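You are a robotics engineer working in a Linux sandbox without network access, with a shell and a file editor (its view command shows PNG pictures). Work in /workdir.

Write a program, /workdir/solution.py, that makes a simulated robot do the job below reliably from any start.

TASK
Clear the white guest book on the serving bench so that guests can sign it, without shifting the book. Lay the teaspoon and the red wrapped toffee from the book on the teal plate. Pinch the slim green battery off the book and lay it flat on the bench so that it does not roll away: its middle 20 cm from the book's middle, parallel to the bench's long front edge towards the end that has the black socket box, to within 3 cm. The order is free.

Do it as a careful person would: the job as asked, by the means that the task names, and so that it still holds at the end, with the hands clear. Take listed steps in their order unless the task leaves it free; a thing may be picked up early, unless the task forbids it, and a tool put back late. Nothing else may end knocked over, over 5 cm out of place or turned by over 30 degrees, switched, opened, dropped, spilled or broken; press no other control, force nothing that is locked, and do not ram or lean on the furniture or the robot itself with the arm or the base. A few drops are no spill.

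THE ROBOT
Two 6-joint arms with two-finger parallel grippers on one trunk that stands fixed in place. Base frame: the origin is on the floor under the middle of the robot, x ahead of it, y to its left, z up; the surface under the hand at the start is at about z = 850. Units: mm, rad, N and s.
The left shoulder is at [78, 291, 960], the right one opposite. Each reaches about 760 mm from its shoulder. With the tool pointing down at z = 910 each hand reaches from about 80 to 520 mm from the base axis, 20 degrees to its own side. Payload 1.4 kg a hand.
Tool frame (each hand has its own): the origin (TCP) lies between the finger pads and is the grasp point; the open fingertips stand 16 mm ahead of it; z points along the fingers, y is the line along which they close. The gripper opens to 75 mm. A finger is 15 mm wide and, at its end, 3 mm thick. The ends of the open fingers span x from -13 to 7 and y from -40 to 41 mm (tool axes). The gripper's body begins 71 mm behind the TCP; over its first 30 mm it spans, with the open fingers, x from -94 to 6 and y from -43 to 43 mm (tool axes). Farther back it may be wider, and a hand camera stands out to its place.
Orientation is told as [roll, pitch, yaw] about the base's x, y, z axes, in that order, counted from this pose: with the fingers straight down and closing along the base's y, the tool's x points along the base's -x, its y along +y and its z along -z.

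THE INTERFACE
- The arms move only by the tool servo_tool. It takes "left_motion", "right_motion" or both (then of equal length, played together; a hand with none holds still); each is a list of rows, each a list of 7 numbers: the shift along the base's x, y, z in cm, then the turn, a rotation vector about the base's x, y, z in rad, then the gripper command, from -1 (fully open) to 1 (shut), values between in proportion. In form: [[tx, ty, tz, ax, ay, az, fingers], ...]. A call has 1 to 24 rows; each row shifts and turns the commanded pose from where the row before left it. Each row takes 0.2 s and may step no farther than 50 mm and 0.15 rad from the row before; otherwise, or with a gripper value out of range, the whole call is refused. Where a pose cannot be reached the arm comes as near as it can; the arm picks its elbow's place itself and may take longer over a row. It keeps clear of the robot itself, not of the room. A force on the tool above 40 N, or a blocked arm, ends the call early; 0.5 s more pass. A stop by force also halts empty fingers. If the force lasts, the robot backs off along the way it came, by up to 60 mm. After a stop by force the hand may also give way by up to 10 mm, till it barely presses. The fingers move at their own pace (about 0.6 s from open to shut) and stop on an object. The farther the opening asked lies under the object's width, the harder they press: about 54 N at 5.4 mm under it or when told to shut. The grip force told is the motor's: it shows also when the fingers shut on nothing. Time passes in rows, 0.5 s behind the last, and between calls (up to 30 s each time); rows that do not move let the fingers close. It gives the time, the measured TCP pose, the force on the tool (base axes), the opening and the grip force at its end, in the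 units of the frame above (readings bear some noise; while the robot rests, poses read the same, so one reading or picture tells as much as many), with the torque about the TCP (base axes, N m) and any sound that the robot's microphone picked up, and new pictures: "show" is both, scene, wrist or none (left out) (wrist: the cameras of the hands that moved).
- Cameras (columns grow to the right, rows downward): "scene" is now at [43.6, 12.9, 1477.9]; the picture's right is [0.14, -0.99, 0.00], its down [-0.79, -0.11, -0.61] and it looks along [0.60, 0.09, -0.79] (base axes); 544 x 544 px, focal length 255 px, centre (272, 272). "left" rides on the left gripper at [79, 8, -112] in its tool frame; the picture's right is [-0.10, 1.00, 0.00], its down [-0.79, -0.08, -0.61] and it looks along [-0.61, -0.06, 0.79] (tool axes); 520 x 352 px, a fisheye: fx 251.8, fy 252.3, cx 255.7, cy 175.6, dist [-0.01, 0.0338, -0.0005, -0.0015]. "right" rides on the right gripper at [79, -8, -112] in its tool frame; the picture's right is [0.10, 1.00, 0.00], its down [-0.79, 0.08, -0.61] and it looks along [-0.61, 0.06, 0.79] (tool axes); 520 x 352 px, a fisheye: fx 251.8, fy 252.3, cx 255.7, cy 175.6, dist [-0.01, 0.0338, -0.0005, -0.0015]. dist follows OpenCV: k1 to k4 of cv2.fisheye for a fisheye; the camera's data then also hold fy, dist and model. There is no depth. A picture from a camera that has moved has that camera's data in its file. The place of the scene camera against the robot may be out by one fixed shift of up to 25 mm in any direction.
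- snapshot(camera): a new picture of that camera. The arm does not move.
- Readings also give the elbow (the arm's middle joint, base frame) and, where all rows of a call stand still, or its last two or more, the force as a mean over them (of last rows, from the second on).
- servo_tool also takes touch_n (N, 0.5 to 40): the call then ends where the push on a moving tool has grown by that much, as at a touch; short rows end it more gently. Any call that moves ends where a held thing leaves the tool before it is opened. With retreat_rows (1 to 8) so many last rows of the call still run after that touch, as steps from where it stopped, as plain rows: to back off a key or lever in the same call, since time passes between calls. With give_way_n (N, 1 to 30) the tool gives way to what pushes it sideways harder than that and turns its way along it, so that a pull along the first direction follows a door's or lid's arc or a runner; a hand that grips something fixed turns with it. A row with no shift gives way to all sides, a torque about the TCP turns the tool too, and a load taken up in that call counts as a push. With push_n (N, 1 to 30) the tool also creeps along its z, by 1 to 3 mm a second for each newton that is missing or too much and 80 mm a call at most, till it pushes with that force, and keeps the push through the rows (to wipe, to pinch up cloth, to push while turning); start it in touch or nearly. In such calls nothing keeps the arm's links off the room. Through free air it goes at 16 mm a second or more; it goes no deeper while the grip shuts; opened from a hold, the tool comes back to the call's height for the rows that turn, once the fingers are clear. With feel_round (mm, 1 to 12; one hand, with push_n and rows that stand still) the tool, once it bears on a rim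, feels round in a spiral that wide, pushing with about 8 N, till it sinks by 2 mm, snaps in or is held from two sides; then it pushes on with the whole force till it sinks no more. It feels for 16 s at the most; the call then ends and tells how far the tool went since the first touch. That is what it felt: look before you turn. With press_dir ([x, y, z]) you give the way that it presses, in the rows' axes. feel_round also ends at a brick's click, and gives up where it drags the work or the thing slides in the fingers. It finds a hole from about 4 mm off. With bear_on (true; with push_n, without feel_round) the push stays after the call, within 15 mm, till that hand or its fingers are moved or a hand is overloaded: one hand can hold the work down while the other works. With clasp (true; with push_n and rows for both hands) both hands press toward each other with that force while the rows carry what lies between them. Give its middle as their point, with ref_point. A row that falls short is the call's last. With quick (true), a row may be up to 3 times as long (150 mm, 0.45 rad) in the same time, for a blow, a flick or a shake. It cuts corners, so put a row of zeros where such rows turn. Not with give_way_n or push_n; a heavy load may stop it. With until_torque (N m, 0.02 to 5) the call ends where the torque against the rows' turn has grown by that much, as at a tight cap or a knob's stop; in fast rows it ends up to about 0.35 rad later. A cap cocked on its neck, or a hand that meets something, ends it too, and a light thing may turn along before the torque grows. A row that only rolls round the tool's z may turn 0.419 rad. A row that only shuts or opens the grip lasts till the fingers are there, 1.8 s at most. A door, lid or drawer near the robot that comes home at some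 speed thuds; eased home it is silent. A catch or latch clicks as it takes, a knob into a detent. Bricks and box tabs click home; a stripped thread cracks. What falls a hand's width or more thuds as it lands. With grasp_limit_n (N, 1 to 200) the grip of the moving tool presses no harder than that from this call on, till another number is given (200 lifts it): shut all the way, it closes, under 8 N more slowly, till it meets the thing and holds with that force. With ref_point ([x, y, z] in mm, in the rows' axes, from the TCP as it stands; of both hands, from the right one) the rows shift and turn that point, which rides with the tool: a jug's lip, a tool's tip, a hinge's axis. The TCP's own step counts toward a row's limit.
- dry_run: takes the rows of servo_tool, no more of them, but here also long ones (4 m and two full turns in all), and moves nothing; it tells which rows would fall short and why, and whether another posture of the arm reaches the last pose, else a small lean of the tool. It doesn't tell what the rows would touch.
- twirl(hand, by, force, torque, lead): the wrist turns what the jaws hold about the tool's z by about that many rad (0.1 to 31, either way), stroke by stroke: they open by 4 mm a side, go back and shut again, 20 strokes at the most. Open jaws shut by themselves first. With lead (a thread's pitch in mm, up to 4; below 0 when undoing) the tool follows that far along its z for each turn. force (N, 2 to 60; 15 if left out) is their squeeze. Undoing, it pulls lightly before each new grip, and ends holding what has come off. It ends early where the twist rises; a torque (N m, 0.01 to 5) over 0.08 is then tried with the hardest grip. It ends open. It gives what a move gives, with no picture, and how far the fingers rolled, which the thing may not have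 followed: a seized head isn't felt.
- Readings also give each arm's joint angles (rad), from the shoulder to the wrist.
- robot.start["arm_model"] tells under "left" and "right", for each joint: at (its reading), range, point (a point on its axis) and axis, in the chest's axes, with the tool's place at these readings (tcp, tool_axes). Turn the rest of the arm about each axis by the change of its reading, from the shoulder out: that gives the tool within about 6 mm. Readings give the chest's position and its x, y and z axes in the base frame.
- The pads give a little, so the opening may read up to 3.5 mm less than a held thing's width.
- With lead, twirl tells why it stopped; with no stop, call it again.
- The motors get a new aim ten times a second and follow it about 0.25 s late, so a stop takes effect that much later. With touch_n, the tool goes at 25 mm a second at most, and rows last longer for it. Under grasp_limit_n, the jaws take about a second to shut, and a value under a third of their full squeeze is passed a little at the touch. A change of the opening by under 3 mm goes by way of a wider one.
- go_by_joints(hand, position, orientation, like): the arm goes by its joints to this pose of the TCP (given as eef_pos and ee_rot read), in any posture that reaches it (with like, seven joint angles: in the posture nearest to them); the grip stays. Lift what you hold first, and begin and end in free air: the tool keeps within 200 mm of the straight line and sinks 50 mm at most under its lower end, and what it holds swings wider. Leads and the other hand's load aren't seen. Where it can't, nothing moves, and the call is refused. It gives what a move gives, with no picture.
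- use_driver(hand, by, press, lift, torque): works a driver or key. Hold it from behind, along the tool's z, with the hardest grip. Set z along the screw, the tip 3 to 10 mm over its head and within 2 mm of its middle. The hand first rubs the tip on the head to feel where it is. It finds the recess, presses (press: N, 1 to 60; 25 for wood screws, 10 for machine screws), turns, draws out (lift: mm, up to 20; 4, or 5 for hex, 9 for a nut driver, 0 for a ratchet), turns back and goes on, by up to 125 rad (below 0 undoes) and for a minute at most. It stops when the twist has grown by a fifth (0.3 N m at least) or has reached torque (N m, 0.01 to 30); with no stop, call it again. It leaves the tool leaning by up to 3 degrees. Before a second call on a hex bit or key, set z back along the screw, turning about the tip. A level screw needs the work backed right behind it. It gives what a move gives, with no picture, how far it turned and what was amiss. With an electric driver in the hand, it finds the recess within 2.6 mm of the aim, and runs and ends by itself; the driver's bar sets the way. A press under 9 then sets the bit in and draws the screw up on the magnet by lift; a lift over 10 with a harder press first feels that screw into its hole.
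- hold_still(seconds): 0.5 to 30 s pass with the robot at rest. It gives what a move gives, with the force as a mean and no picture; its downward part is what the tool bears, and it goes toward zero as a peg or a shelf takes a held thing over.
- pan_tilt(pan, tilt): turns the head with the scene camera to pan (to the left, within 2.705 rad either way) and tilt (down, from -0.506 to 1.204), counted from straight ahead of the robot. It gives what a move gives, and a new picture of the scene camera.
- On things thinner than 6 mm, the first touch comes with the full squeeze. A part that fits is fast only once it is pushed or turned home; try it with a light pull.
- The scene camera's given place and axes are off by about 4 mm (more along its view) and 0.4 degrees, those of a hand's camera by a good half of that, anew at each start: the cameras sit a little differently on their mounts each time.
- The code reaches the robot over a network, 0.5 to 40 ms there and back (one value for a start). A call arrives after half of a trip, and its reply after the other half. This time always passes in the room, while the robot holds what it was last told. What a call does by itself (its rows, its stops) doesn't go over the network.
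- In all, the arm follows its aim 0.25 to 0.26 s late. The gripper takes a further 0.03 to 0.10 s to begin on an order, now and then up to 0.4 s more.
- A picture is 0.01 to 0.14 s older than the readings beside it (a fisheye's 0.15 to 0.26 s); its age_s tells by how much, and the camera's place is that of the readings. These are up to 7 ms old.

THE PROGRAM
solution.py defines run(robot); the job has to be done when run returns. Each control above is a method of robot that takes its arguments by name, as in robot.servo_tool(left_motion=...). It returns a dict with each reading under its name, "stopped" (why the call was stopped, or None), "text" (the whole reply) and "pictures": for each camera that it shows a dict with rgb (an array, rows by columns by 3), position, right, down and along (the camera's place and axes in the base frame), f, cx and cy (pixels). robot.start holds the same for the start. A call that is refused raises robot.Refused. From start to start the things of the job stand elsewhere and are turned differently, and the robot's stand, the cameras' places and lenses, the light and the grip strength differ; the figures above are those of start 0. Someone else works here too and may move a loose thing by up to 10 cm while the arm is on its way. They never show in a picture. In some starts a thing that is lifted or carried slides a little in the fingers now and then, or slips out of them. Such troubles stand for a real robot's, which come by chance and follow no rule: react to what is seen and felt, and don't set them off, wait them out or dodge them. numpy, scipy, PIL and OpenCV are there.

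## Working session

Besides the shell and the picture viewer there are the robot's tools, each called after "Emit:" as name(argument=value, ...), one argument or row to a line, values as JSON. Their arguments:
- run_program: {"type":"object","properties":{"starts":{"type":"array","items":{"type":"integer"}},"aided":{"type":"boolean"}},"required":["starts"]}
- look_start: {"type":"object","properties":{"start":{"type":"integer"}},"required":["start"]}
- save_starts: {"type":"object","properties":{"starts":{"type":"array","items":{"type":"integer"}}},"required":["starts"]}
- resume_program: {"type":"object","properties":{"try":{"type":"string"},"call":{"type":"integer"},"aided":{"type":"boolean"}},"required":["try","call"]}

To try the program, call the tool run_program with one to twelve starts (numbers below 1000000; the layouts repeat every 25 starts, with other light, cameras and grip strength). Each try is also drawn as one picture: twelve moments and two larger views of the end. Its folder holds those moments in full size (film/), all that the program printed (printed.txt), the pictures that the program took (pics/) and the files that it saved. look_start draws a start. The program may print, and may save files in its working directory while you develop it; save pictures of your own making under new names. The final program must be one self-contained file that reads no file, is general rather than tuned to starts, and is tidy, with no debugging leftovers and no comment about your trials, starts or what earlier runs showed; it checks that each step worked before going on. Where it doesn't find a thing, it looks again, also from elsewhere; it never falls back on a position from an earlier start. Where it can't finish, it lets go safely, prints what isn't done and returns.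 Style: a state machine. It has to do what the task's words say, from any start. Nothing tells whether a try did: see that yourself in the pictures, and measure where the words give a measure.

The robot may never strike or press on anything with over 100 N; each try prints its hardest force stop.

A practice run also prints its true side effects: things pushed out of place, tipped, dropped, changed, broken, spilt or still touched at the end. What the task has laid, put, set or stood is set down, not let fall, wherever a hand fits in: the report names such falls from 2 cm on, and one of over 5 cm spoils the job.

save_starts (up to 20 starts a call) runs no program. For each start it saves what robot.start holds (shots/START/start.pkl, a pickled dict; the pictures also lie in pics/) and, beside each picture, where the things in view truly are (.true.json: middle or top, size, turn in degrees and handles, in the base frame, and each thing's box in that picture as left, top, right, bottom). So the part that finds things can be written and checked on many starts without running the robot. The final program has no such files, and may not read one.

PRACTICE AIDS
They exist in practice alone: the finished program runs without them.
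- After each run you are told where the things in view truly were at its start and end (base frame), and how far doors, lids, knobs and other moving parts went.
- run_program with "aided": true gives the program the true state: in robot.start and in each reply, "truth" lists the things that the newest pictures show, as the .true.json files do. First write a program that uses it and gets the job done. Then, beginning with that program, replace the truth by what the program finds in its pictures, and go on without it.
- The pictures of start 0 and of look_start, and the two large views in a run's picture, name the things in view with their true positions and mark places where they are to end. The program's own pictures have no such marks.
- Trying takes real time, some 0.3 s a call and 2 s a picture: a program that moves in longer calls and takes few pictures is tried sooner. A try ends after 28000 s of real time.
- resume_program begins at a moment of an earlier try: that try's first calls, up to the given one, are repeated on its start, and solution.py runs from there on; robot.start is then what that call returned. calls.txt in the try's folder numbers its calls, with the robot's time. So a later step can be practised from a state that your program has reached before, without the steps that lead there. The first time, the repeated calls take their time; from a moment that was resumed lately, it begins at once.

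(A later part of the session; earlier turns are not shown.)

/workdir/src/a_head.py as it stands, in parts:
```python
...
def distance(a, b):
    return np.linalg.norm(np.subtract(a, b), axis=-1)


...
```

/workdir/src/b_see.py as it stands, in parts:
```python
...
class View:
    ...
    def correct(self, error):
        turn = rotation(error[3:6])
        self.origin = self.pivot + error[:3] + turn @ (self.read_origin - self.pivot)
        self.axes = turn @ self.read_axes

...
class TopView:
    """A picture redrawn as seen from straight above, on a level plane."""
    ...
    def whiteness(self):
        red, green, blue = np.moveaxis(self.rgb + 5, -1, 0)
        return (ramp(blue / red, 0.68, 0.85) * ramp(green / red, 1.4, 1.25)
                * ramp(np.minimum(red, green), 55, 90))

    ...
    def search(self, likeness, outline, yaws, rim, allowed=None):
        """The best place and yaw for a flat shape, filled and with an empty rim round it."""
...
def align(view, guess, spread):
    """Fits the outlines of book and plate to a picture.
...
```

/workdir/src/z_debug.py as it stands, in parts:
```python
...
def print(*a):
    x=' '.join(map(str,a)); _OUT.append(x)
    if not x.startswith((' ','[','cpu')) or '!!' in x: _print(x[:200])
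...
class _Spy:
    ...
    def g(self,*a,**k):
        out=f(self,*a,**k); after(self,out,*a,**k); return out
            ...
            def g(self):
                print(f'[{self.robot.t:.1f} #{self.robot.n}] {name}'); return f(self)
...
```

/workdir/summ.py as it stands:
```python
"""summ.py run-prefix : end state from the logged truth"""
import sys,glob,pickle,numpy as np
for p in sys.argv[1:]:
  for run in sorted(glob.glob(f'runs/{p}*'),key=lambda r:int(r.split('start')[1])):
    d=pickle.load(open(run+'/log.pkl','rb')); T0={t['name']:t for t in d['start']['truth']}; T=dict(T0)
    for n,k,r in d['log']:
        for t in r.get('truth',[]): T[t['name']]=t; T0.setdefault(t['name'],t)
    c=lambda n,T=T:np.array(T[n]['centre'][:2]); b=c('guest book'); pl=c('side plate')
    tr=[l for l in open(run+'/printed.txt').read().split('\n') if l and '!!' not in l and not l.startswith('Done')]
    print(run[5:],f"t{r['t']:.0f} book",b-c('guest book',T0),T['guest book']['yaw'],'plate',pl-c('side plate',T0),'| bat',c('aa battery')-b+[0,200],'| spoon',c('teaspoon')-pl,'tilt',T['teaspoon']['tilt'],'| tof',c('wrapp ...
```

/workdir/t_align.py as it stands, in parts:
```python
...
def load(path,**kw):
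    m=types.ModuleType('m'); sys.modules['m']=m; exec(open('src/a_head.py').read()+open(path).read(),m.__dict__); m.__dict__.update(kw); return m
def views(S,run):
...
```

Emit:
run_program(
  starts=[3,6,8,9,10,11,12,13],
  aided=true,
)

```text
start 3: the program ran to its end; ended at 207 s after 139 calls; force stops 0; side effects: none; picture: runs/017_start3/film.png
truly, at the start (base frame, mm): teaspoon middle [525.0, 132.0, 868.0], turned 0.0 degrees; side plate middle [466.0, 300.0, 860.0], turned 89.0 degrees; wrapped toffee middle [525.0, 77.0, 867.0], turned 0.0 degrees; aa battery middle [525.0, 2.0, 868.0], turned 0.0 degrees; serving bench left end top [510.0, 50.0, 850.0], turned 0.0 degrees; tea bag middle [675.0, -390.0, 853.0]; tea bag middle [665.0, -465.0, 853.0]; top serving bench drawer middle [657.0, -250.0, 660.0], slid to 0.0 (shut 0.0, open 638.0); guest book middle [525.0, 62.0, 855.0], turned 0.0 degrees; mug middle [730.0, -540.0, 897.0], turned -110.0 degrees; milk jug middle [830.0, -380.0, 900.0], turned -100.0 degrees
truly, at the end (base frame, mm): teaspoon middle [472.0, 301.0, 863.0], turned 0.0 degrees; side plate middle [466.0, 300.0, 860.0], turned 89.0 degrees; wrapped toffee middle [464.0, 255.0, 862.0], turned 2.0 degrees; aa battery middle [535.0, -136.0, 857.0], turned 0.0 degrees; serving bench left end top [510.0, 50.0, 850.0], turned 0.0 degrees; tea bag middle [665.0, -465.0, 853.0]; tea bag middle [675.0, -390.0, 853.0]; kitchen scale tare button middle [674.0, 340.0, 869.0], slid to -0.0 (shut 0.0, open 2.0)
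truly, parts that move: top serving bench drawer slides from 0 (shut) to 638 (open) mm: 0 at the start, 0 to 0 on the way, 0 at the end; kitchen scale tare button slides from 0 (shut) to 2 (open) mm: -0 at the start, -0 to -0 on the way, -0 at the end; white lantern door turns from 0 (shut) to 120 (open) degrees: 0 at the start, 0 to 0 on the way, 0 at the end; white lantern carry ring turns from 0 (shut) to 95 (open) degrees: 0 at the start, 0 to 0 on the way, 0 at the end; left serving bench door turns from 0 (shut) to 108 (open) degrees: 0 at the start, 0 to 0 on the way, 0 at the end
pinch: the fingers missed the battery
Done: the book is clear and all things are in place.

start 6: the program ran to its end; ended at 188 s after 139 calls; force stops 0; side effects: none; picture: runs/017_start6/film.png
truly, at the start (base frame, mm): teaspoon middle [579.0, 129.0, 868.0], turned 0.0 degrees; side plate middle [531.0, 302.0, 860.0], turned -74.0 degrees; wrapped toffee middle [579.0, 74.0, 867.0], turned 0.0 degrees; aa battery middle [579.0, -1.0, 868.0], turned 0.0 degrees; serving bench left end top [560.0, 50.0, 850.0], turned 0.0 degrees; tea bag middle [725.0, -390.0, 853.0]; tea bag middle [715.0, -465.0, 853.0]; guest book middle [579.0, 59.0, 855.0], turned 0.0 degrees; top serving bench drawer middle [707.0, -250.0, 660.0], slid to 0.0 (shut 0.0, open 638.0); mug middle [780.0, -540.0, 897.0], turned -110.0 degrees
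truly, at the end (base frame, mm): teaspoon middle [538.0, 302.0, 863.0], turned -1.0 degrees; side plate middle [531.0, 302.0, 860.0], turned -74.0 degrees; wrapped toffee middle [534.0, 254.0, 862.0], turned 0.0 degrees; aa battery middle [585.0, -143.0, 857.0], turned 0.0 degrees; serving bench left end top [560.0, 50.0, 850.0], turned 0.0 degrees; tea bag middle [715.0, -465.0, 853.0]
truly, parts that move: top serving bench drawer slides from 0 (shut) to 638 (open) mm: 0 at the start, 0 to 0 on the way, 0 at the end; white lantern door turns from 0 (shut) to 120 (open) degrees: 0 at the start, 0 to 0 on the way, 0 at the end; kitchen scale tare button slides from 0 (shut) to 2 (open) mm: -0 at the start, -0 to -0 on the way, -0 at the end; white lantern carry ring turns from 0 (shut) to 95 (open) degrees: 0 at the start, 0 to 0 on the way, 0 at the end; left serving bench door turns from 0 (shut) to 108 (open) degrees: 0 at the start, 0 to 0 on the way, 0 at the end
Done: the book is clear and all things are in place.

start 8: the program ran to its end; ended at 173 s after 128 calls; force stops 0; side effects: none; picture: runs/017_start8/film.png
truly, at the start (base frame, mm): teaspoon middle [482.0, 21.0, 868.0], turned 0.0 degrees; side plate middle [469.0, 201.0, 860.0], turned -93.0 degrees; wrapped toffee middle [482.0, -34.0, 867.0], turned 0.0 degrees; aa battery middle [482.0, -109.0, 868.0], turned 0.0 degrees; serving bench left end top [460.0, -50.0, 850.0], turned 0.0 degrees; guest book middle [482.0, -49.0, 855.0], turned 0.0 degrees; kitchen scale tare button middle [624.0, 240.0, 869.0], slid to -0.0 (shut 0.0, open 2.0); kitchen scale middle [710.0, 295.0, 859.0], turned -90.0 degrees
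truly, at the end (base frame, mm): teaspoon middle [477.0, 198.0, 863.0], turned 2.0 degrees; side plate middle [469.0, 198.0, 860.0], turned -91.0 degrees; wrapped toffee middle [471.0, 158.0, 862.0], turned 2.0 degrees; aa battery middle [470.0, -248.0, 857.0], turned 0.0 degrees; serving bench left end top [460.0, -50.0, 850.0], turned 0.0 degrees; tea bag middle [625.0, -490.0, 853.0]; tea bag middle [615.0, -565.0, 853.0]; kitchen scale tare button middle [624.0, 240.0, 869.0], slid to -0.0 (shut 0.0, open 2.0); mug middle [680.0, -640.0, 897.0], turned -110.0 degrees
truly, parts that move: kitchen scale tare button slides from 0 (shut) to 2 (open) mm: -0 at the start, -0 to -0 on the way, -0 at the end; top serving bench drawer slides from 0 (shut) to 638 (open) mm: 0 at the start, 0 to 0 on the way, 0 at the end; white lantern door turns from 0 (shut) to 120 (open) degrees: 0 at the start, 0 to 0 on the way, 0 at the end; white lantern carry ring turns from 0 (shut) to 95 (open) degrees: 0 at the start, 0 to 0 on the way, 0 at the end
Done: the book is clear and all things are in place.

start 9: the program ran to its end; ended at 550 s after 249 calls; force stops 0; side effects: none; picture: runs/017_start9/film.png
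truly, at the start (base frame, mm): teaspoon middle [556.0, 15.0, 868.0], turned 0.0 degrees; side plate middle [520.0, 189.0, 860.0], turned -17.0 degrees; wrapped toffee middle [556.0, -40.0, 867.0], turned 0.0 degrees; aa battery middle [556.0, -115.0, 868.0], turned 0.0 degrees; serving bench left end top [560.0, -50.0, 850.0], turned 0.0 degrees; guest book middle [556.0, -55.0, 855.0], turned 0.0 degrees
truly, at the end (base frame, mm): teaspoon middle [556.0, 15.0, 868.0], turned 0.0 degrees; side plate middle [520.0, 189.0, 860.0], turned -17.0 degrees; wrapped toffee middle [520.0, 140.0, 862.0], turned -1.0 degrees; aa battery middle [561.0, -253.0, 857.0], turned 1.0 degrees; serving bench left end top [560.0, -50.0, 850.0], turned 0.0 degrees
truly, parts that move: top serving bench drawer slides from 0 (shut) to 638 (open) mm: 0 at the start, 0 to 0 on the way, 0 at the end; white lantern door turns from 0 (shut) to 120 (open) degrees: 0 at the start, 0 to 0 on the way, 0 at the end; kitchen scale tare button slides from 0 (shut) to 2 (open) mm: -0 at the start, -0 to -0 on the way, -0 at the end; white lantern carry ring turns from 0 (shut) to 95 (open) degrees: 0 at the start, 0 to 0 on the way, 0 at the end; left serving bench door turns from 0 (shut) to 108 (open) degrees: 0 at the start, 0 to 0 on the way, 0 at the end
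approach: the teaspoon needs another plan
approach: the teaspoon needs another plan
approach: the teaspoon isn't where it was
approach: the teaspoon isn't where it was
approach: the teaspoon isn't where it was
approach: the teaspoon needs another plan
pinch: the fingers missed the toffee
approach: the pose is out of reach
Not done: teaspoon

start 10: the program ran to its end; ended at 174 s after 121 calls; force stops 0; side effects: none; picture: runs/017_start10/film.png
truly, at the start (base frame, mm): teaspoon middle [478.0, 98.0, 868.0], turned 0.0 degrees; side plate middle [437.0, 279.0, 860.0], turned 7.0 degrees; wrapped toffee middle [478.0, 43.0, 867.0], turned 0.0 degrees; aa battery middle [478.0, -32.0, 868.0], turned 0.0 degrees; serving bench left end top [460.0, 50.0, 850.0], turned 0.0 degrees; tea bag middle [625.0, -390.0, 853.0]; tea bag middle [615.0, -465.0, 853.0]; top serving bench drawer middle [607.0, -250.0, 660.0], slid to 0.0 (shut 0.0, open 638.0); guest book middle [478.0, 28.0, 855.0], turned 0.0 degrees; mug middle [680.0, -540.0, 897.0], turned -110.0 degrees; milk jug middle [780.0, -380.0, 900.0], turned -100.0 degrees; sugar bowl middle [800.0, -230.0, 878.0], turned 0.0 degrees; kitchen scale tare button middle [624.0, 340.0, 869.0], slid to -0.0 (shut 0.0, open 2.0); mug middle [660.0, -670.0, 897.0], turned -60.0 degrees
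truly, at the end (base frame, mm): teaspoon middle [445.0, 282.0, 863.0], turned 0.0 degrees; side plate middle [437.0, 279.0, 860.0], turned 7.0 degrees; wrapped toffee middle [437.0, 233.0, 862.0], turned 0.0 degrees; aa battery middle [490.0, -165.0, 857.0], turned -4.0 degrees; serving bench left end top [460.0, 50.0, 850.0], turned 0.0 degrees; tea bag middle [615.0, -465.0, 853.0]; tea bag middle [625.0, -390.0, 853.0]; kitchen scale tare button middle [624.0, 340.0, 869.0], slid to -0.0 (shut 0.0, open 2.0); mug middle [680.0, -540.0, 897.0], turned -110.0 degrees; mug middle [660.0, -670.0, 897.0], turned -60.0 degrees
truly, parts that move: top serving bench drawer slides from 0 (shut) to 638 (open) mm: 0 at the start, 0 to 0 on the way, 0 at the end; kitchen scale tare button slides from 0 (shut) to 2 (open) mm: -0 at the start, -0 to -0 on the way, -0 at the end; white lantern door turns from 0 (shut) to 120 (open) degrees: 0 at the start, 0 to 0 on the way, 0 at the end; white lantern carry ring turns from 0 (shut) to 95 (open) degrees: 0 at the start, 0 to 0 on the way, 0 at the end; left serving bench door turns from 0 (shut) to 108 (open) degrees: 0 at the start, 0 to 0 on the way, 0 at the end
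Done: the book is clear and all things are in place.

start 11: the program ran to its end; ended at 148 s after 100 calls; force stops 0; side effects: none; picture: runs/017_start11/film.png
truly, at the start (base frame, mm): teaspoon middle [536.0, 80.0, 868.0], turned 0.0 degrees; side plate middle [477.0, 250.0, 860.0], turned 11.0 degrees; wrapped toffee middle [536.0, 25.0, 867.0], turned 0.0 degrees; aa battery middle [536.0, -50.0, 868.0], turned 0.0 degrees; serving bench left end top [510.0, 0.0, 850.0], turned 0.0 degrees; guest book middle [536.0, 10.0, 855.0], turned 0.0 degrees
truly, at the end (base frame, mm): teaspoon middle [484.0, 251.0, 863.0], turned -1.0 degrees; side plate middle [477.0, 250.0, 860.0], turned 11.0 degrees; wrapped toffee middle [478.0, 205.0, 862.0], turned -2.0 degrees; aa battery middle [541.0, -188.0, 857.0], turned 0.0 degrees; serving bench left end top [510.0, 0.0, 850.0], turned 0.0 degrees; tea bag middle [665.0, -515.0, 853.0]; tea bag middle [675.0, -440.0, 853.0]; kitchen scale tare button middle [674.0, 290.0, 869.0], slid to -0.0 (shut 0.0, open 2.0)
truly, parts that move: top serving bench drawer slides from 0 (shut) to 638 (open) mm: 0 at the start, 0 to 0 on the way, 0 at the end; white lantern door turns from 0 (shut) to 120 (open) degrees: 0 at the start, 0 to 0 on the way, 0 at the end; white lantern carry ring turns from 0 (shut) to 95 (open) degrees: 0 at the start, 0 to 0 on the way, 0 at the end; kitchen scale tare button slides from 0 (shut) to 2 (open) mm: -0 at the start, -0 to -0 on the way, -0 at the end; left serving bench door turns from 0 (shut) to 108 (open) degrees: 0 at the start, 0 to 0 on the way, 0 at the end
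Done: the book is clear and all things are in place.

start 12: the program ran to its end; ended at 167 s after 121 calls; force stops 0; side effects: none; picture: runs/017_start12/film.png
truly, at the start (base frame, mm): teaspoon middle [470.0, 99.0, 868.0], turned 0.0 degrees; side plate middle [411.0, 283.0, 860.0], turned 10.0 degrees; wrapped toffee middle [470.0, 44.0, 867.0], turned 0.0 degrees; aa battery middle [470.0, -31.0, 868.0], turned 0.0 degrees; serving bench left end top [460.0, 50.0, 850.0], turned 0.0 degrees; tea bag middle [625.0, -390.0, 853.0]; tea bag middle [615.0, -465.0, 853.0]; guest book middle [470.0, 29.0, 855.0], turned 0.0 degrees; top serving bench drawer middle [607.0, -250.0, 660.0], slid to 0.0 (shut 0.0, open 638.0); mug middle [680.0, -540.0, 897.0], turned -110.0 degrees; milk jug middle [780.0, -380.0, 900.0], turned -100.0 degrees; sugar bowl middle [800.0, -230.0, 878.0], turned 0.0 degrees; kitchen scale tare button middle [624.0, 340.0, 869.0], slid to -0.0 (shut 0.0, open 2.0); mug middle [660.0, -670.0, 897.0], turned -60.0 degrees
truly, at the end (base frame, mm): teaspoon middle [419.0, 284.0, 863.0], turned -1.0 degrees; side plate middle [411.0, 283.0, 860.0], turned 10.0 degrees; wrapped toffee middle [414.0, 238.0, 862.0], turned 0.0 degrees; aa battery middle [474.0, -181.0, 857.0], turned 1.0 degrees; serving bench left end top [460.0, 50.0, 850.0], turned 0.0 degrees; tea bag middle [615.0, -465.0, 853.0]; tea bag middle [625.0, -390.0, 853.0]; kitchen scale tare button middle [624.0, 340.0, 869.0], slid to -0.0 (shut 0.0, open 2.0); mug middle [680.0, -540.0, 897.0], turned -110.0 degrees; mug middle [660.0, -670.0, 897.0], turned -60.0 degrees; kitchen scale middle [710.0, 395.0, 859.0], turned -90.0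 degrees
truly, parts that move: top serving bench drawer slides from 0 (shut) to 638 (open) mm: 0 at the start, 0 to 0 on the way, 0 at the end; kitchen scale tare button slides from 0 (shut) to 2 (open) mm: -0 at the start, -0 to -0 on the way, -0 at the end; white lantern door turns from 0 (shut) to 120 (open) degrees: 0 at the start, 0 to 0 on the way, 0 at the end; white lantern carry ring turns from 0 (shut) to 95 (open) degrees: 0 at the start, 0 to 0 on the way, 0 at the end; left serving bench door turns from 0 (shut) to 108 (open) degrees: 0 at the start, 0 to 0 on the way, 0 at the end
Done: the book is clear and all things are in place.

start 13: the program ran to its end; ended at 166 s after 119 calls; force stops 0; side effects: none; picture: runs/017_start13/film.png
truly, at the start (base frame, mm): teaspoon middle [558.0, 102.0, 868.0], turned 0.0 degrees; side plate middle [546.0, 273.0, 860.0], turned 87.0 degrees; wrapped toffee middle [558.0, 47.0, 867.0], turned 0.0 degrees; aa battery middle [558.0, -28.0, 868.0], turned 0.0 degrees; serving bench left end top [560.0, 50.0, 850.0], turned 0.0 degrees; guest book middle [558.0, 32.0, 855.0], turned 0.0 degrees
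truly, at the end (base frame, mm): teaspoon middle [554.0, 274.0, 863.0], turned 1.0 degrees; side plate middle [546.0, 273.0, 860.0], turned 87.0 degrees; wrapped toffee middle [546.0, 226.0, 862.0], turned -1.0 degrees; aa battery middle [563.0, -171.0, 857.0], turned 0.0 degrees; serving bench left end top [560.0, 50.0, 850.0], turned 0.0 degrees
truly, parts that move: top serving bench drawer slides from 0 (shut) to 638 (open) mm: 0 at the start, 0 to 0 on the way, 0 at the end; white lantern door turns from 0 (shut) to 120 (open) degrees: 0 at the start, 0 to 0 on the way, 0 at the end; kitchen scale tare button slides from 0 (shut) to 2 (open) mm: -0 at the start, -0 to -0 on the way, -0 at the end; white lantern carry ring turns from 0 (shut) to 95 (open) degrees: 0 at the start, 0 to 0 on the way, 0 at the end; left serving bench door turns from 0 (shut) to 108 (open) degrees: 0 at the start, 0 to 0 on the way, 0 at the end
Done: the book is clear and all things are in place.
```

```bash
cd /workdir; python3 summ.py 017 | cut -c1-160; grep -v -e shift -e move runs/017_start9/trace.txt | cut -c1-170 | awk '/plan teaspoon/{f=1} f' | head -48
```

```text
017_start3 t207 book [0. 0.] 0.0 plate [0. 0.] | bat [10.  2.] | spoon [6. 1.] tilt 0 | tof [ -2. -45.] tilt 0 ['pinch: the fingers missed the battery']
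017_start6 t188 book [0. 0.] 0.0 plate [0. 0.] | bat [ 6. -2.] | spoon [7. 0.] tilt 0 | tof [  3. -48.] tilt 0 []
017_start8 t173 book [0. 0.] 0.0 plate [ 0. -3.] | bat [-12.   1.] | spoon [8. 0.] tilt 5 | tof [  2. -40.] tilt 0 []
017_start9 t550 book [0. 0.] 0.0 plate [0. 0.] | bat [5. 2.] | spoon [  36. -174.] tilt 0 | tof [  0. -49.] tilt 0 ['approach: the teaspoon needs another plan',
017_start10 t174 book [0. 0.] 0.0 plate [0. 0.] | bat [12.  7.] | spoon [8. 3.] tilt 0 | tof [  0. -46.] tilt 0 []
017_start11 t148 book [0. 0.] 0.0 plate [0. 0.] | bat [5. 2.] | spoon [7. 1.] tilt 0 | tof [  1. -45.] tilt 0 []
017_start12 t167 book [0. 0.] 0.0 plate [0. 0.] | bat [  4. -10.] | spoon [8. 1.] tilt 0 | tof [  3. -45.] tilt 0 []
017_start13 t166 book [0. 0.] 0.0 plate [0. 0.] | bat [ 5. -3.] | spoon [8. 1.] tilt 5 | tof [  0. -47.] tilt 0 []
    plan teaspoon left along 10 aside 0 yaw 0.0 open 25.8 lift 0 tilt [33.0, 33.0] goal [525.6, 187.6] 0.0 cost 7.2
[54.5 #38] APPROACH
    look 41 [5.1, -2.8, -15.9] [-3.7, 5.0, 1.3] plate [-34.9, 242.5] 30 8 [15, 37, 35, 19, 38, 31, 37]
    sight tea [666.7, -82.5] -103.4 z850 s0.35 (true [556.0, 15.0, 868.0] 0 tilt 0) | bat [555.0, -251.2] -2.8 z850 s0.00 (true [561.0, -253.0, 857.0] 1 tilt 13) | tof [5
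approach: the teaspoon needs another plan
[63.2 #41] RECOVER
[63.2 #41] SURVEY
    survey book [554.4, -55.0] edge 0.0 136.0 tea [556.2, 14.8] 0.0 z861 s0.00 (true [556.0, 15.0, 868.0] 0 tilt 0) | bat [555.8, -251.1] -2.5 z850 s0.00 (true [561.0, -2
[78.9 #45] CHOOSE
    plan teaspoon left along 10 aside 0 yaw 0.0 open 25.8 lift 0 tilt [33.0, 33.0] goal [525.5, 187.6] 0.0 cost 7.2
[78.9 #45] APPROACH
    look 48 [11.7, -2.7, -28.0] [-1.8, 9.1, 1.6] plate [-34.8, 242.5] 27 11 [23, 38, 35, 23, 38, 24, 35]
    sight tea [728.7, 117.0] 16.1 z850 s0.31 (true [556.0, 15.0, 868.0] 0 tilt 0) | bat [555.8, -251.1] -2.5 z850 s0.00 (true [561.0, -253.0, 857.0] 1 tilt 13) | tof [525
approach: the teaspoon needs another plan
[87.4 #48] RECOVER
[87.4 #48] SURVEY
    survey book [554.3, -54.9] edge 0.0 136.0 tea [556.2, 14.8] 0.0 z861 s0.00 (true [556.0, 15.0, 868.0] 0 tilt 0) | bat [555.0, -252.1] 0.2 z850 s0.00 (true [561.0, -25
[102.7 #52] CHOOSE
    plan teaspoon left along 10 aside 0 yaw 0.0 open 25.8 lift 0 tilt [25.0, 25.0] goal [525.5, 187.6] 0.0 cost 3.7
[102.7 #52] APPROACH
    look 55 [13.3, -2.8, -36.0] [-3.9, 7.4, 0.3] plate [-34.9, 242.5] 31 7 [38, 34, 35, 36, 35, 36, 35]
approach: the teaspoon isn't where it was
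[111.3 #55] RECOVER
[111.3 #55] SURVEY
    survey book [554.3, -54.8] edge 0.0 136.0 bat [556.0, -251.2] -2.8 z850 s0.00 (true [561.0, -253.0, 857.0] 1 tilt 13) | tof [555.1, -40.2] 172.6 z861 s0.00 (true [556
[136.3 #62] SEARCH
    look 64 [-2.3, 0.7, 3.3] [-1.0, -1.0, 0.1] plate [-35.8, 243.5] 79 72 [151, 151, 151, 151, 151, 151, 151]
[151.5 #66] CHOOSE
    plan teaspoon left along 10 aside 0 yaw 0.0 open 25.8 lift 0 tilt [29.0, 29.0] goal [524.5, 188.7] -0.4 cost 5.4
[151.5 #66] APPROACH
    look 69 [17.7, -0.9, -37.1] [-4.0, 8.9, 1.1] plate [-35.8, 243.5] 28 9 [36, 34, 35, 37, 36, 33, 36]
approach: the teaspoon isn't where it was
[158.2 #69] RECOVER
[158.2 #69] SURVEY
    survey book [554.5, -54.6] edge 0.0 136.0 bat [555.8, -252.1] 0.2 z850 s0.00 (true [561.0, -253.0, 857.0] 1 tilt 13) | tof [557.0, -40.4] 6.1 z861 s0.00 (true [556.0,
[181.7 #76] SEARCH
    look 78 [-2.1, 0.5, 3.6] [-0.9, -1.0, 0.2] plate [-35.6, 243.7] 78 72 [150, 150, 150, 150, 150, 150, 150]
[196.9 #80] CHOOSE
    plan teaspoon left along 10 aside 0 yaw 0.0 open 25.8 lift 0 tilt [29.0, 29.0] goal [524.9, 189.1] -0.5 cost 5.4
[196.9 #80] APPROACH
    look 83 [23.0, 0.4, -42.5] [-3.9, 10.0, 0.8] plate [-35.6, 243.7] 30 8 [34, 38, 34, 36, 35, 34, 38]
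approach: the teaspoon isn't where it was
[203.8 #83] RECOVER
[203.8 #83] SURVEY
    survey book [554.7, -54.6] edge 0.0 136.0 bat [554.8, -252.2] 0.3 z850 s0.00 (true [561.0, -253.0, 857.0] 1 tilt 13) | tof [557.2, -40.4] -1.1 z861 s0.00 (true [556.0
[227.5 #90] SEARCH
    look 92 [-2.5, 0.8, 3.2] [-0.9, -0.9, 0.1] plate [-35.3, 243.7] 78 72 [150, 150, 150, 150, 150, 150, 150]
[241.8 #94] CHOOSE
```

```bash
cd /workdir; grep -B14 -A2 'fingers missed' runs/017_start3/trace.txt runs/017_start9/trace.txt -h | cut -c1-170; grep -B6 'out of reach' runs/017_start9/trace.txt | cut -c1-170
```

```text
        shift [-0.1, 0.0, 1.3] [519.7, 15.1, 880.3]
        shift [-0.1, 0.0, 1.0] [519.3, 13.9, 879.8]
        shift [0.2, 0.8, 1.3] [519.8, 14.5, 882.3]
      creep None err [0.2, -0.6, 0.5]
    look 22 [2.0, 9.7, -2.1] [-2.1, 0.7, 2.4] plate [-58.8, 237.6] 66 16 
    sight bat [522.8, 3.6] -0.1 z861 s0.46 (true [525.0, 4.0, 868.0] 0 tilt 13) | tof [525.0, 77.1] 1.7 z861 s0.79 (true [525.0, 77.0, 867.0] 0 tilt 0) | tea [521.2, 130.
[35.4 #22] PINCH
        shift [0.0, 1.0, 0.0] [520.2, 14.6, 883.3]
    look 24 [2.0, 9.2, -2.0] [-2.1, 0.8, 2.3] plate [-58.8, 237.6] 66 16 
    sight bat [522.8, 3.6] -0.1 z861 s0.47 (true [525.0, 4.0, 868.0] 0 tilt 13) | tof [525.0, 77.0] 1.7 z861 s0.80 (true [525.0, 77.0, 867.0] 0 tilt 0) | tea [521.5, 130.
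        shift [0.0, 1.0, 0.0] [521.8, 15.5, 888.4]
    look 26 [1.8, 9.4, -1.6] [-2.3, 0.8, 2.3] plate [-58.8, 237.6] 73 17 
    sight bat [522.8, 3.6] -0.1 z861 s0.52 (true [525.0, 4.0, 868.0] 0 tilt 13) | tof [525.0, 77.2] 1.3 z861 s0.81 (true [525.0, 77.0, 867.0] 0 tilt 0) | tea [507.2, 127.
      fingers 0.0 gap 0.1 6.1 [523.1, 17.4, 893.7]
pinch: the fingers missed the battery
[45.5 #27] RECOVER
      fingers 36.4 gap 36.3 0.1 [522.4, 17.5, 893.5]
--
        shift [-0.4, -0.4, -1.0] [514.5, 9.0, 882.7]
      creep None err [0.8, 0.1, 0.8]
    look 130 [19.4, 32.8, -7.7] [-4.5, 3.7, -1.2] plate [-35.7, 243.7] 39 13 
    sight tof [522.2, 7.7] -5.7 z861 s0.43 (true [556.0, -40.0, 867.0] 0 tilt 0) | bat [555.8, -252.1] 0.2 z850 s0.00 (true [561.0, -253.0, 857.0] 1 tilt 13) | tea [664.3
        shift [2.4, -0.7, -2.0] [513.3, 10.2, 878.7]
        shift [2.2, -1.3, 2.1] [516.1, 7.0, 880.0]
        shift [0.4, 0.8, 1.2] [516.5, 7.7, 880.3]
        shift [0.1, 0.3, 1.0] [516.7, 8.0, 880.4]
        shift [0.0, 0.1, 0.9] [516.9, 7.6, 881.4]
      creep None err [0.2, -0.6, -0.5]
    look 136 [17.4, 32.9, -7.1] [-4.5, 3.3, -1.4] plate [-35.7, 243.7] 36 11 
    sight tof [522.2, 7.7] -5.7 z861 s0.42 (true [556.0, -40.0, 867.0] 0 tilt 0) | bat [555.8, -252.1] 0.2 z850 s0.00 (true [561.0, -253.0, 857.0] 1 tilt 13) | tea [664.3
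[329.0 #136] PINCH
      fingers 0.0 gap 0.0 10.1 [514.7, 9.3, 883.1]
pinch: the fingers missed the toffee
[332.8 #137] RECOVER
      fingers 37.0 gap 36.8 0.1 [514.6, 9.2, 883.1]
        shift [-0.1, 0.2, 0.8] [568.5, 5.0, 881.6]
      creep None err [-0.0, -0.3, -0.2]
    look 192 [43.4, 32.7, -10.3] [-3.6, -3.9, 2.4] plate [-39.0, 257.1] 24 29 
    sight tof [562.2, 6.0] 2.1 z861 s0.54 (true [556.0, -40.0, 867.0] 0 tilt 0) | bat [554.8, -252.1] 0.2 z850 s0.00 (true [561.0, -253.0, 857.0] 1 tilt 13) | tea [482.3,
      move [555.0, 5.0, 914.0] err [1.7, -1.6, -0.7] [-0.0, -0.1, 0.1] elbow 0.55
[435.0 #193] APPROACH
approach: the pose is out of reach
```

```bash
cd /workdir; sed -n 8,34p runs/017_start3/trace.txt | cut -c1-150; python3 - <<'E'
import pickle,numpy as np
d=pickle.load(open('runs/017_start3/log.pkl','rb'))
for i in range(8,28):
    n,k,r=d['log'][i]; m=np.array(k['right_motion'])
    print(i+1,r['t'],len(m),(m[:,:3].sum(0)*10).round(1),r['right_eef_pos'],r['right_ee_rot'],r['right_joint angles'],r['right_wrist_force'])
E
python3 ov.py 017_start9 41 55
```

```text
    plan battery right along 0 aside 0 yaw 0.0 open 36.4 lift 0 tilt [33.0, 33.0] goal [527.4, -125.4] -0.1 cost 6.7
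[8.4 #5] APPROACH
      move [473.0, -19.0, 955.0] err [-0.0, -1.5, 0.5] [0.2, 0.3, -0.2] elbow 1.17
      move [523.0, 15.0, 920.0] err [0.5, 1.0, 1.2] [-0.0, -0.2, -0.1] elbow 0.73
    look 8 [2.6, 10.4, -1.6] [-2.3, 0.8, 2.4] plate [-58.8, 237.6] 68 20 [88, 69, 88, 88, 88, 88, 88]
    sight bat [524.1, 2.3] -0.3 z861 s0.66 (true [525.0, 2.0, 868.0] 0 tilt 0) | tof [525.2, 77.4] 1.9 z861 s0.82 (true [525.0, 77.0, 867.0] 0 tilt 0)
    plan battery right along 0 aside 0 yaw 0.0 open 36.4 lift 0 tilt [29.0, 29.0] goal [527.4, -125.4] -0.3 cost 5.0
[19.2 #8] STRADDLE
      move [520.0, 15.0, 904.0] err [-1.3, 0.2, -3.7] [-0.2, 0.2, 0.1] elbow 0.87
    look 10 [1.5, 9.9, -2.0] [-2.2, 0.8, 2.5] plate [-58.8, 237.6] 75 19 
    sight bat [523.6, 2.5] -1.9 z861 s0.59 (true [525.0, 2.0, 868.0] 0 tilt 0) | tof [524.7, 77.1] 1.7 z861 s0.80 (true [525.0, 77.0, 867.0] 0 tilt 0)
        shift [1.2, 0.4, -6.0] [519.3, 15.0, 897.1]
        shift [0.2, 0.1, -6.0] [519.2, 14.7, 890.1]
        shift [0.2, 0.3, -5.4] [519.0, 14.7, 885.8]
        shift [0.4, 0.3, -2.6] [520.2, 15.3, 885.7]
        shift [-0.4, -0.1, -2.5] [520.6, 15.7, 883.7]
        shift [-0.7, -0.4, -1.2] [519.8, 15.1, 879.8]
        shift [-0.1, 0.0, 1.3] [519.8, 15.0, 879.9]
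        shift [-0.1, 0.1, 1.3] [519.7, 15.1, 879.8]
        shift [-0.1, 0.0, 1.3] [519.7, 15.1, 880.3]
        shift [-0.1, 0.0, 1.0] [519.3, 13.9, 879.8]
        shift [0.2, 0.8, 1.3] [519.8, 14.5, 882.3]
      creep None err [0.2, -0.6, 0.5]
    look 22 [2.0, 9.7, -2.1] [-2.1, 0.7, 2.4] plate [-58.8, 237.6] 66 16 
    sight bat [522.8, 3.6] -0.1 z861 s0.46 (true [525.0, 4.0, 868.0] 0 tilt 13) | tof [525.0, 77.1] 1.7 z861 s0.79 (true [525.0, 77.0, 867.0] 0 tilt 0
[35.4 #22] PINCH
        shift [0.0, 1.0, 0.0] [520.2, 14.6, 883.3]
9 24.5 3 [-6.4 -9.  -7.1] [516.2, 4.7, 901.7] [0.043, -0.515, -0.066] [0.63, 0.897, 0.0, 0.873, 0.935, 1.857, 0.621] [6.7, 4.4, 0.2]
10 25.2 1 [0. 0. 0.] [516.2, 4.7, 901.6] [0.043, -0.515, -0.066] [0.63, 0.897, 0.0, 0.873, 0.935, 1.857, 0.62] [6.3, 4.9, 0.6]
11 27.2 1 [ 1.2  0.4 -6. ] [517.8, 5.1, 899.1] [0.049, -0.522, -0.07] [0.628, 0.897, 0.0, 0.887, 0.915, 1.857, 0.62] [4.5, 4.0, 2.0]
12 27.9 1 [ 0.2  0.1 -6. ] [517.7, 4.8, 892.1] [0.049, -0.52, -0.07] [0.628, 0.897, 0.0, 0.913, 0.888, 1.857, 0.62] [8.0, 6.7, 1.8]
13 28.7 1 [ 0.2  0.3 -5.4] [517.5, 4.8, 887.8] [0.047, -0.52, -0.07] [0.628, 0.897, 0.0, 0.929, 0.873, 1.857, 0.621] [3.6, 3.3, 1.6]
14 29.4 1 [ 0.4  0.3 -2.6] [518.7, 5.4, 887.7] [0.051, -0.524, -0.072] [0.628, 0.899, 0.0, 0.93, 0.867, 1.857, 0.62] [-1.8, -1.5, -0.7]
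15 30.2 1 [-0.4 -0.1 -2.5] [519.1, 5.8, 885.7] [0.053, -0.525, -0.071] [0.628, 0.899, 0.0, 0.937, 0.857, 1.857, 0.621] [3.4, 3.0, 1.6]
16 30.9 1 [-0.7 -0.4 -1.2] [518.3, 5.2, 881.8] [0.051, -0.522, -0.072] [0.628, 0.899, 0.0, 0.953, 0.845, 1.857, 0.621] [4.5, 4.2, 1.7]
17 31.7 1 [-0.1  0.   1.3] [518.3, 5.1, 881.9] [0.051, -0.522, -0.072] [0.628, 0.899, 0.0, 0.953, 0.845, 1.857, 0.62] [3.6, 4.0, 1.2]
18 32.5 1 [-0.1  0.1  1.3] [518.2, 5.2, 881.8] [0.051, -0.522, -0.072] [0.628, 0.899, 0.0, 0.953, 0.845, 1.857, 0.621] [1.0, 0.1, -0.8]
19 33.2 1 [-0.1  0.   1.3] [518.2, 5.2, 882.3] [0.051, -0.522, -0.072] [0.628, 0.897, 0.0, 0.953, 0.846, 1.857, 0.621] [7.4, 5.4, 0.9]
20 33.9 1 [-0.1  0.   1. ] [517.8, 4.0, 881.8] [0.047, -0.518, -0.072] [0.627, 0.897, 0.0, 0.951, 0.85, 1.857, 0.62] [-1.4, -0.8, -2.6]
21 34.7 1 [0.2 0.8 1.3] [518.3, 4.6, 884.3] [0.05, -0.522, -0.071] [0.627, 0.897, 0.0, 0.942, 0.855, 1.857, 0.621] [-2.5, -1.4, -2.2]
22 35.4 1 [0. 0. 0.] [518.3, 4.6, 884.4] [0.05, -0.522, -0.071] [0.627, 0.897, 0.0, 0.942, 0.855, 1.857, 0.621] [-2.4, -1.4, -1.7]
23 37.6 1 [0. 1. 0.] [518.2, 4.9, 885.4] [0.05, -0.522, -0.071] [0.628, 0.897, 0.0, 0.941, 0.859, 1.857, 0.621] [-2.3, -1.9, -2.0]
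24 38.4 1 [0. 0. 0.] [518.2, 5.0, 885.5] [0.05, -0.522, -0.071] [0.628, 0.897, 0.0, 0.939, 0.859, 1.857, 0.621] [-2.4, -1.9, -2.6]
25 40.4 1 [0. 1. 0.] [519.8, 6.3, 890.4] [0.058, -0.529, -0.075] [0.628, 0.897, 0.0, 0.923, 0.867, 1.857, 0.621] [-4.0, -2.9, -1.7]
26 41.2 1 [0. 0. 0.] [519.9, 6.3, 890.5] [0.058, -0.529, -0.075] [0.628, 0.897, 0.0, 0.923, 0.867, 1.857, 0.621] [-2.5, -2.7, -1.6]
27 45.5 6 [0. 0. 0.] [521.3, 8.0, 895.3] [0.071, -0.534, -0.084] [0.627, 0.894, 0.0, 0.913, 0.871, 1.852, 0.625] [-1.5, -1.8, -0.2]
28 46.9 3 [0. 0. 0.] [520.6, 8.1, 895.1] [0.07, -0.534, -0.082] [0.628, 0.894, 0.0, 0.915, 0.871, 1.854, 0.625] [1.9, 1.7, 1.4]
```

View /workdir/pics/ov.png

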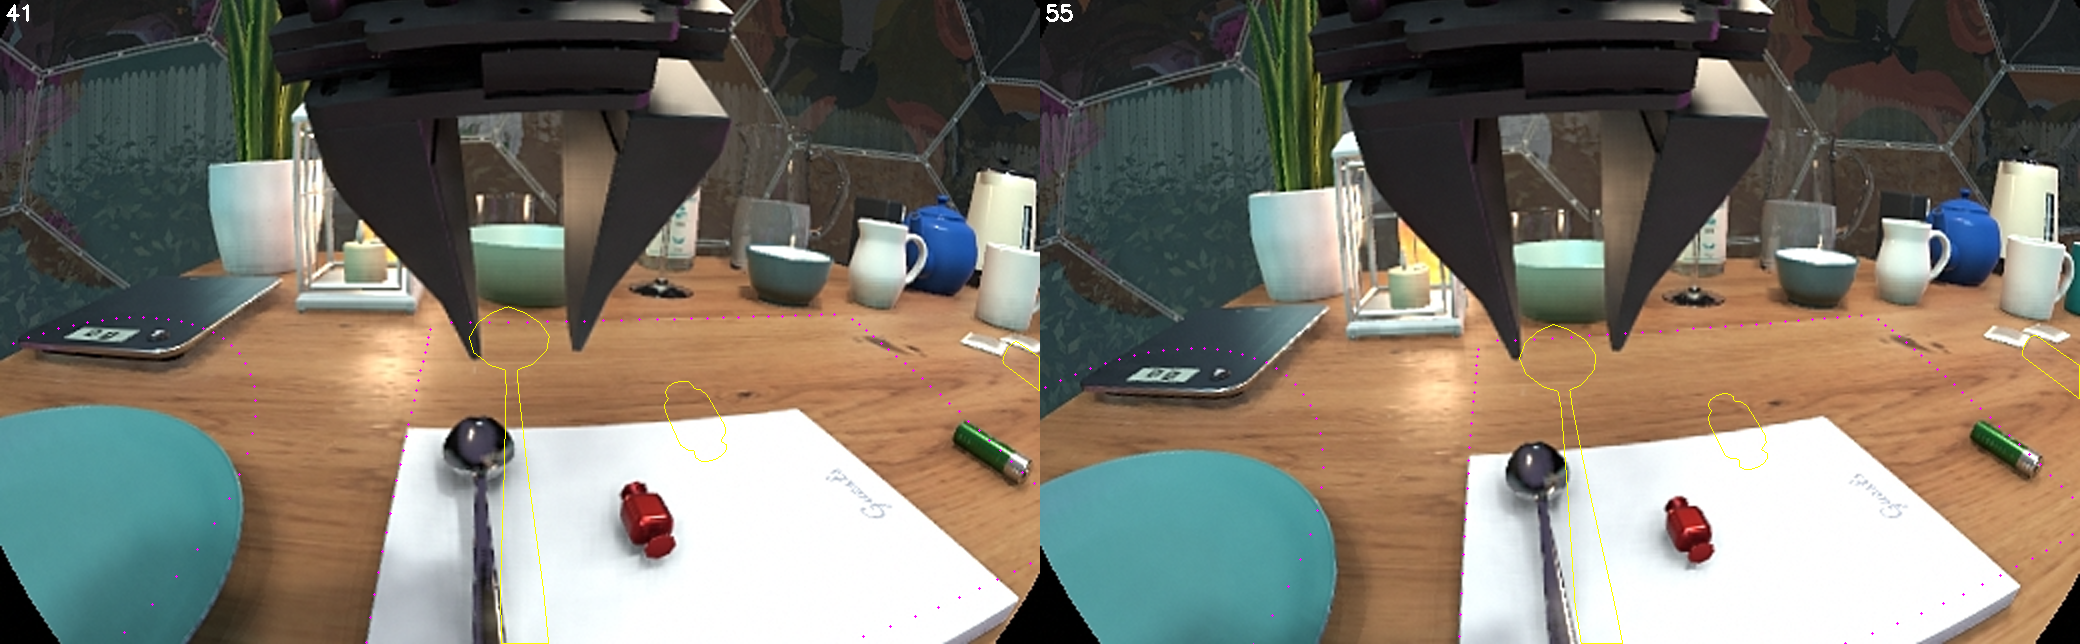

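```bash
cd /workdir; cat > /tmp/dbg.py <<'E'
import sys; sys.path.insert(0,'/workdir')
from t_align import *
import cv2
S=load('src/b_see.py')
for e,v,T,side,rep in views(S,'runs/017_start9'):
    if e['n']==41:
        print(e['guess'].round(2)); g=e['guess'].copy(); g[:6]=0; v.correct(g)
        top=S.TopView(v,g[6:8],190,861.,2.5); w=top.whiteness()
        print(top.search(w,S.BOOK_OUTLINE,[g[8]],15,S.distance(top.xy,g[6:8])<50))
        cv2.imwrite('pics/a.png',cv2.resize(np.hstack([top.rgb[...,::-1],np.dstack([w*255]*3)*top.clear[...,None]+(1-top.clear[...,None])*[0,0,128]]).astype(np.uint8),None,fx=3,fy=3))
        f=S.align(v,g,np.array([10]*3+[.05]*3+[.01,.01,1e-4,6,6])); print(f)
E
python3 /tmp/dbg.py
```

```text
[ 0.0000e+00  0.0000e+00  0.0000e+00 -6.0000e-02  0.0000e+00  0.0000e+00
  5.5444e+02 -5.4940e+01 -0.0000e+00  5.1957e+02  1.8757e+02]
(0.37831613421440125, array([509.4382799 , -34.93834468]), np.float64(-0.0013896357664408827))
Fit(state=array([-2.13693349e+01,  3.87932527e+00,  5.63068990e+00,  2.20513419e-02,
        7.58162631e-02,  9.22475948e-02,  5.54438325e+02, -5.49383749e+01,
       -1.39064709e-03,  5.11032828e+02,  1.97077409e+02]), on_book=np.int64(10), on_plate=np.int64(5))
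```

View /workdir/pics/a.png

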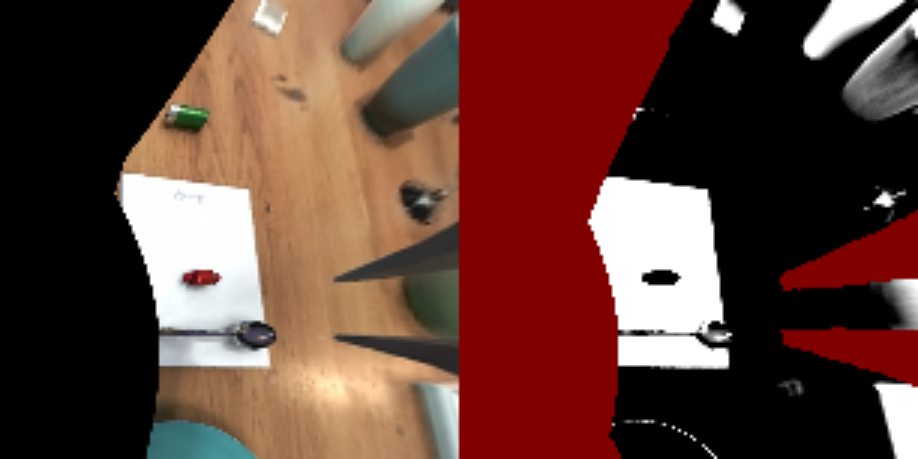

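```bash
cd /workdir; grep -A4 -m2 '#38\] APPROACH' runs/017_start9/trace.txt | cut -c1-150; python3 - <<'E'
import pickle,numpy as np
d=pickle.load(open('runs/017_start9/log.pkl','rb'))
print({k:v for k,v in d['start']['pictures']['left'].items() if k!='rgb'}); print(d['start']['left_eef_pos'],d['start']['left_ee_rot'])
for i in list(range(38,42))+[54]:
    n,k,r=d['log'][i]; m=np.array(k['left_motion'])
    print(i+1,r['t'],len(m),(m[:,:3].sum(0)*10).round(1),r['left_eef_pos'],r['left_ee_rot'],r['left_joint angles'],r['left_wrist_force'])
    for p in r['pictures'].values(): print({k:v for k,v in p.items() if k!='rgb'})
E
```

```text
[54.5 #38] APPROACH
      move [507.0, 45.0, 955.0] err [-1.3, 0.8, -0.7] [0.1, 0.2, -0.1] elbow 1.1
      move [560.0, 15.0, 920.0] err [-3.8, 2.2, -5.7] [1.0, 1.2, 0.2] elbow 0.55
    look 41 [5.1, -2.8, -15.9] [-3.7, 5.0, 1.3] plate [-34.9, 242.5] 30 8 [15, 37, 35, 19, 38, 31, 37]
    sight tea [666.7, -82.5] -103.4 z850 s0.35 (true [556.0, 15.0, 868.0] 0 tilt 0) | bat [555.0, -251.2] -2.8 z850 s0.00 (true [561.0, -253.0, 857.0]
{'position': array([ 224.3,  306.5, 1145.2]), 'right': array([ 0.1076,  0.9942, -0.007 ]), 'down': array([ 0.7915, -0.0814,  0.6056]), 'along': array([ 0.6015, -0.0707, -0.7957]), 'f': 251.8, 'cx': 255.7, 'cy': 175.6, 'fy': 252.3, 'dist': array([-0.01  ,  0.0338, -0.0005, -0.0015]), 'model': 'fisheye', 'age_s': 0.168}
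[302.7, 298.1, 1033.2] [-0.005, 0.009, -0.011]
39 60.7 18 [ 217.3 -406.5  -52.7] [506.1, 45.4, 953.9] [0.002, -0.572, -0.003] [0.574, 0.656, 0.0, 1.101, 0.888, 1.869, 0.496] [-9.1, 7.4, -3.4]
40 62.5 6 [ 53.  -27.5 -35.7] [555.7, 17.0, 913.9] [0.021, -0.555, -0.008] [0.571, 1.054, 0.0, 0.543, 1.073, 1.874, 0.496] [-5.9, 3.1, -1.8]
41 63.2 1 [0. 0. 0.] [559.4, 14.6, 918.7] [0.007, -0.572, 0.0] [0.571, 1.056, 0.0, 0.525, 1.066, 1.874, 0.496] [6.7, -4.2, 3.8]
{'position': array([432.6,  20.7, 968.9]), 'right': array([0.0786, 0.9952, 0.0595]), 'down': array([ 0.3301, -0.0822,  0.9404]), 'along': array([ 0.9407, -0.0542, -0.335 ]), 'f': 251.8, 'cx': 255.7, 'cy': 175.6, 'fy': 252.3, 'dist': array([-0.01  ,  0.0338, -0.0005, -0.0015]), 'model': 'fisheye', 'age_s': 0.184}
42 72.0 2 [-2.6  0.9  5.6] [555.7, 17.3, 915.9] [0.025, -0.546, -0.014] [0.571, 1.082, 0.0, 0.476, 1.119, 1.871, 0.49] [9.2, -6.6, 1.2]
55 111.3 1 [0. 0. 0.] [547.5, 18.8, 950.5] [0.041, -0.593, -0.047] [0.585, 0.979, 0.0, 0.55, 1.108, 1.899, 0.466] [3.9, -4.3, 2.9]
{'position': array([419.8,  27.1, 998.6]), 'right': array([0.1047, 0.9906, 0.0885]), 'down': array([ 0.3076, -0.1169,  0.9443]), 'along': array([ 0.9457, -0.0717, -0.317 ]), 'f': 251.8, 'cx': 255.7, 'cy': 175.6, 'fy': 252.3, 'dist': array([-0.01  ,  0.0338, -0.0005, -0.0015]), 'model': 'fisheye', 'age_s': 0.186}
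```

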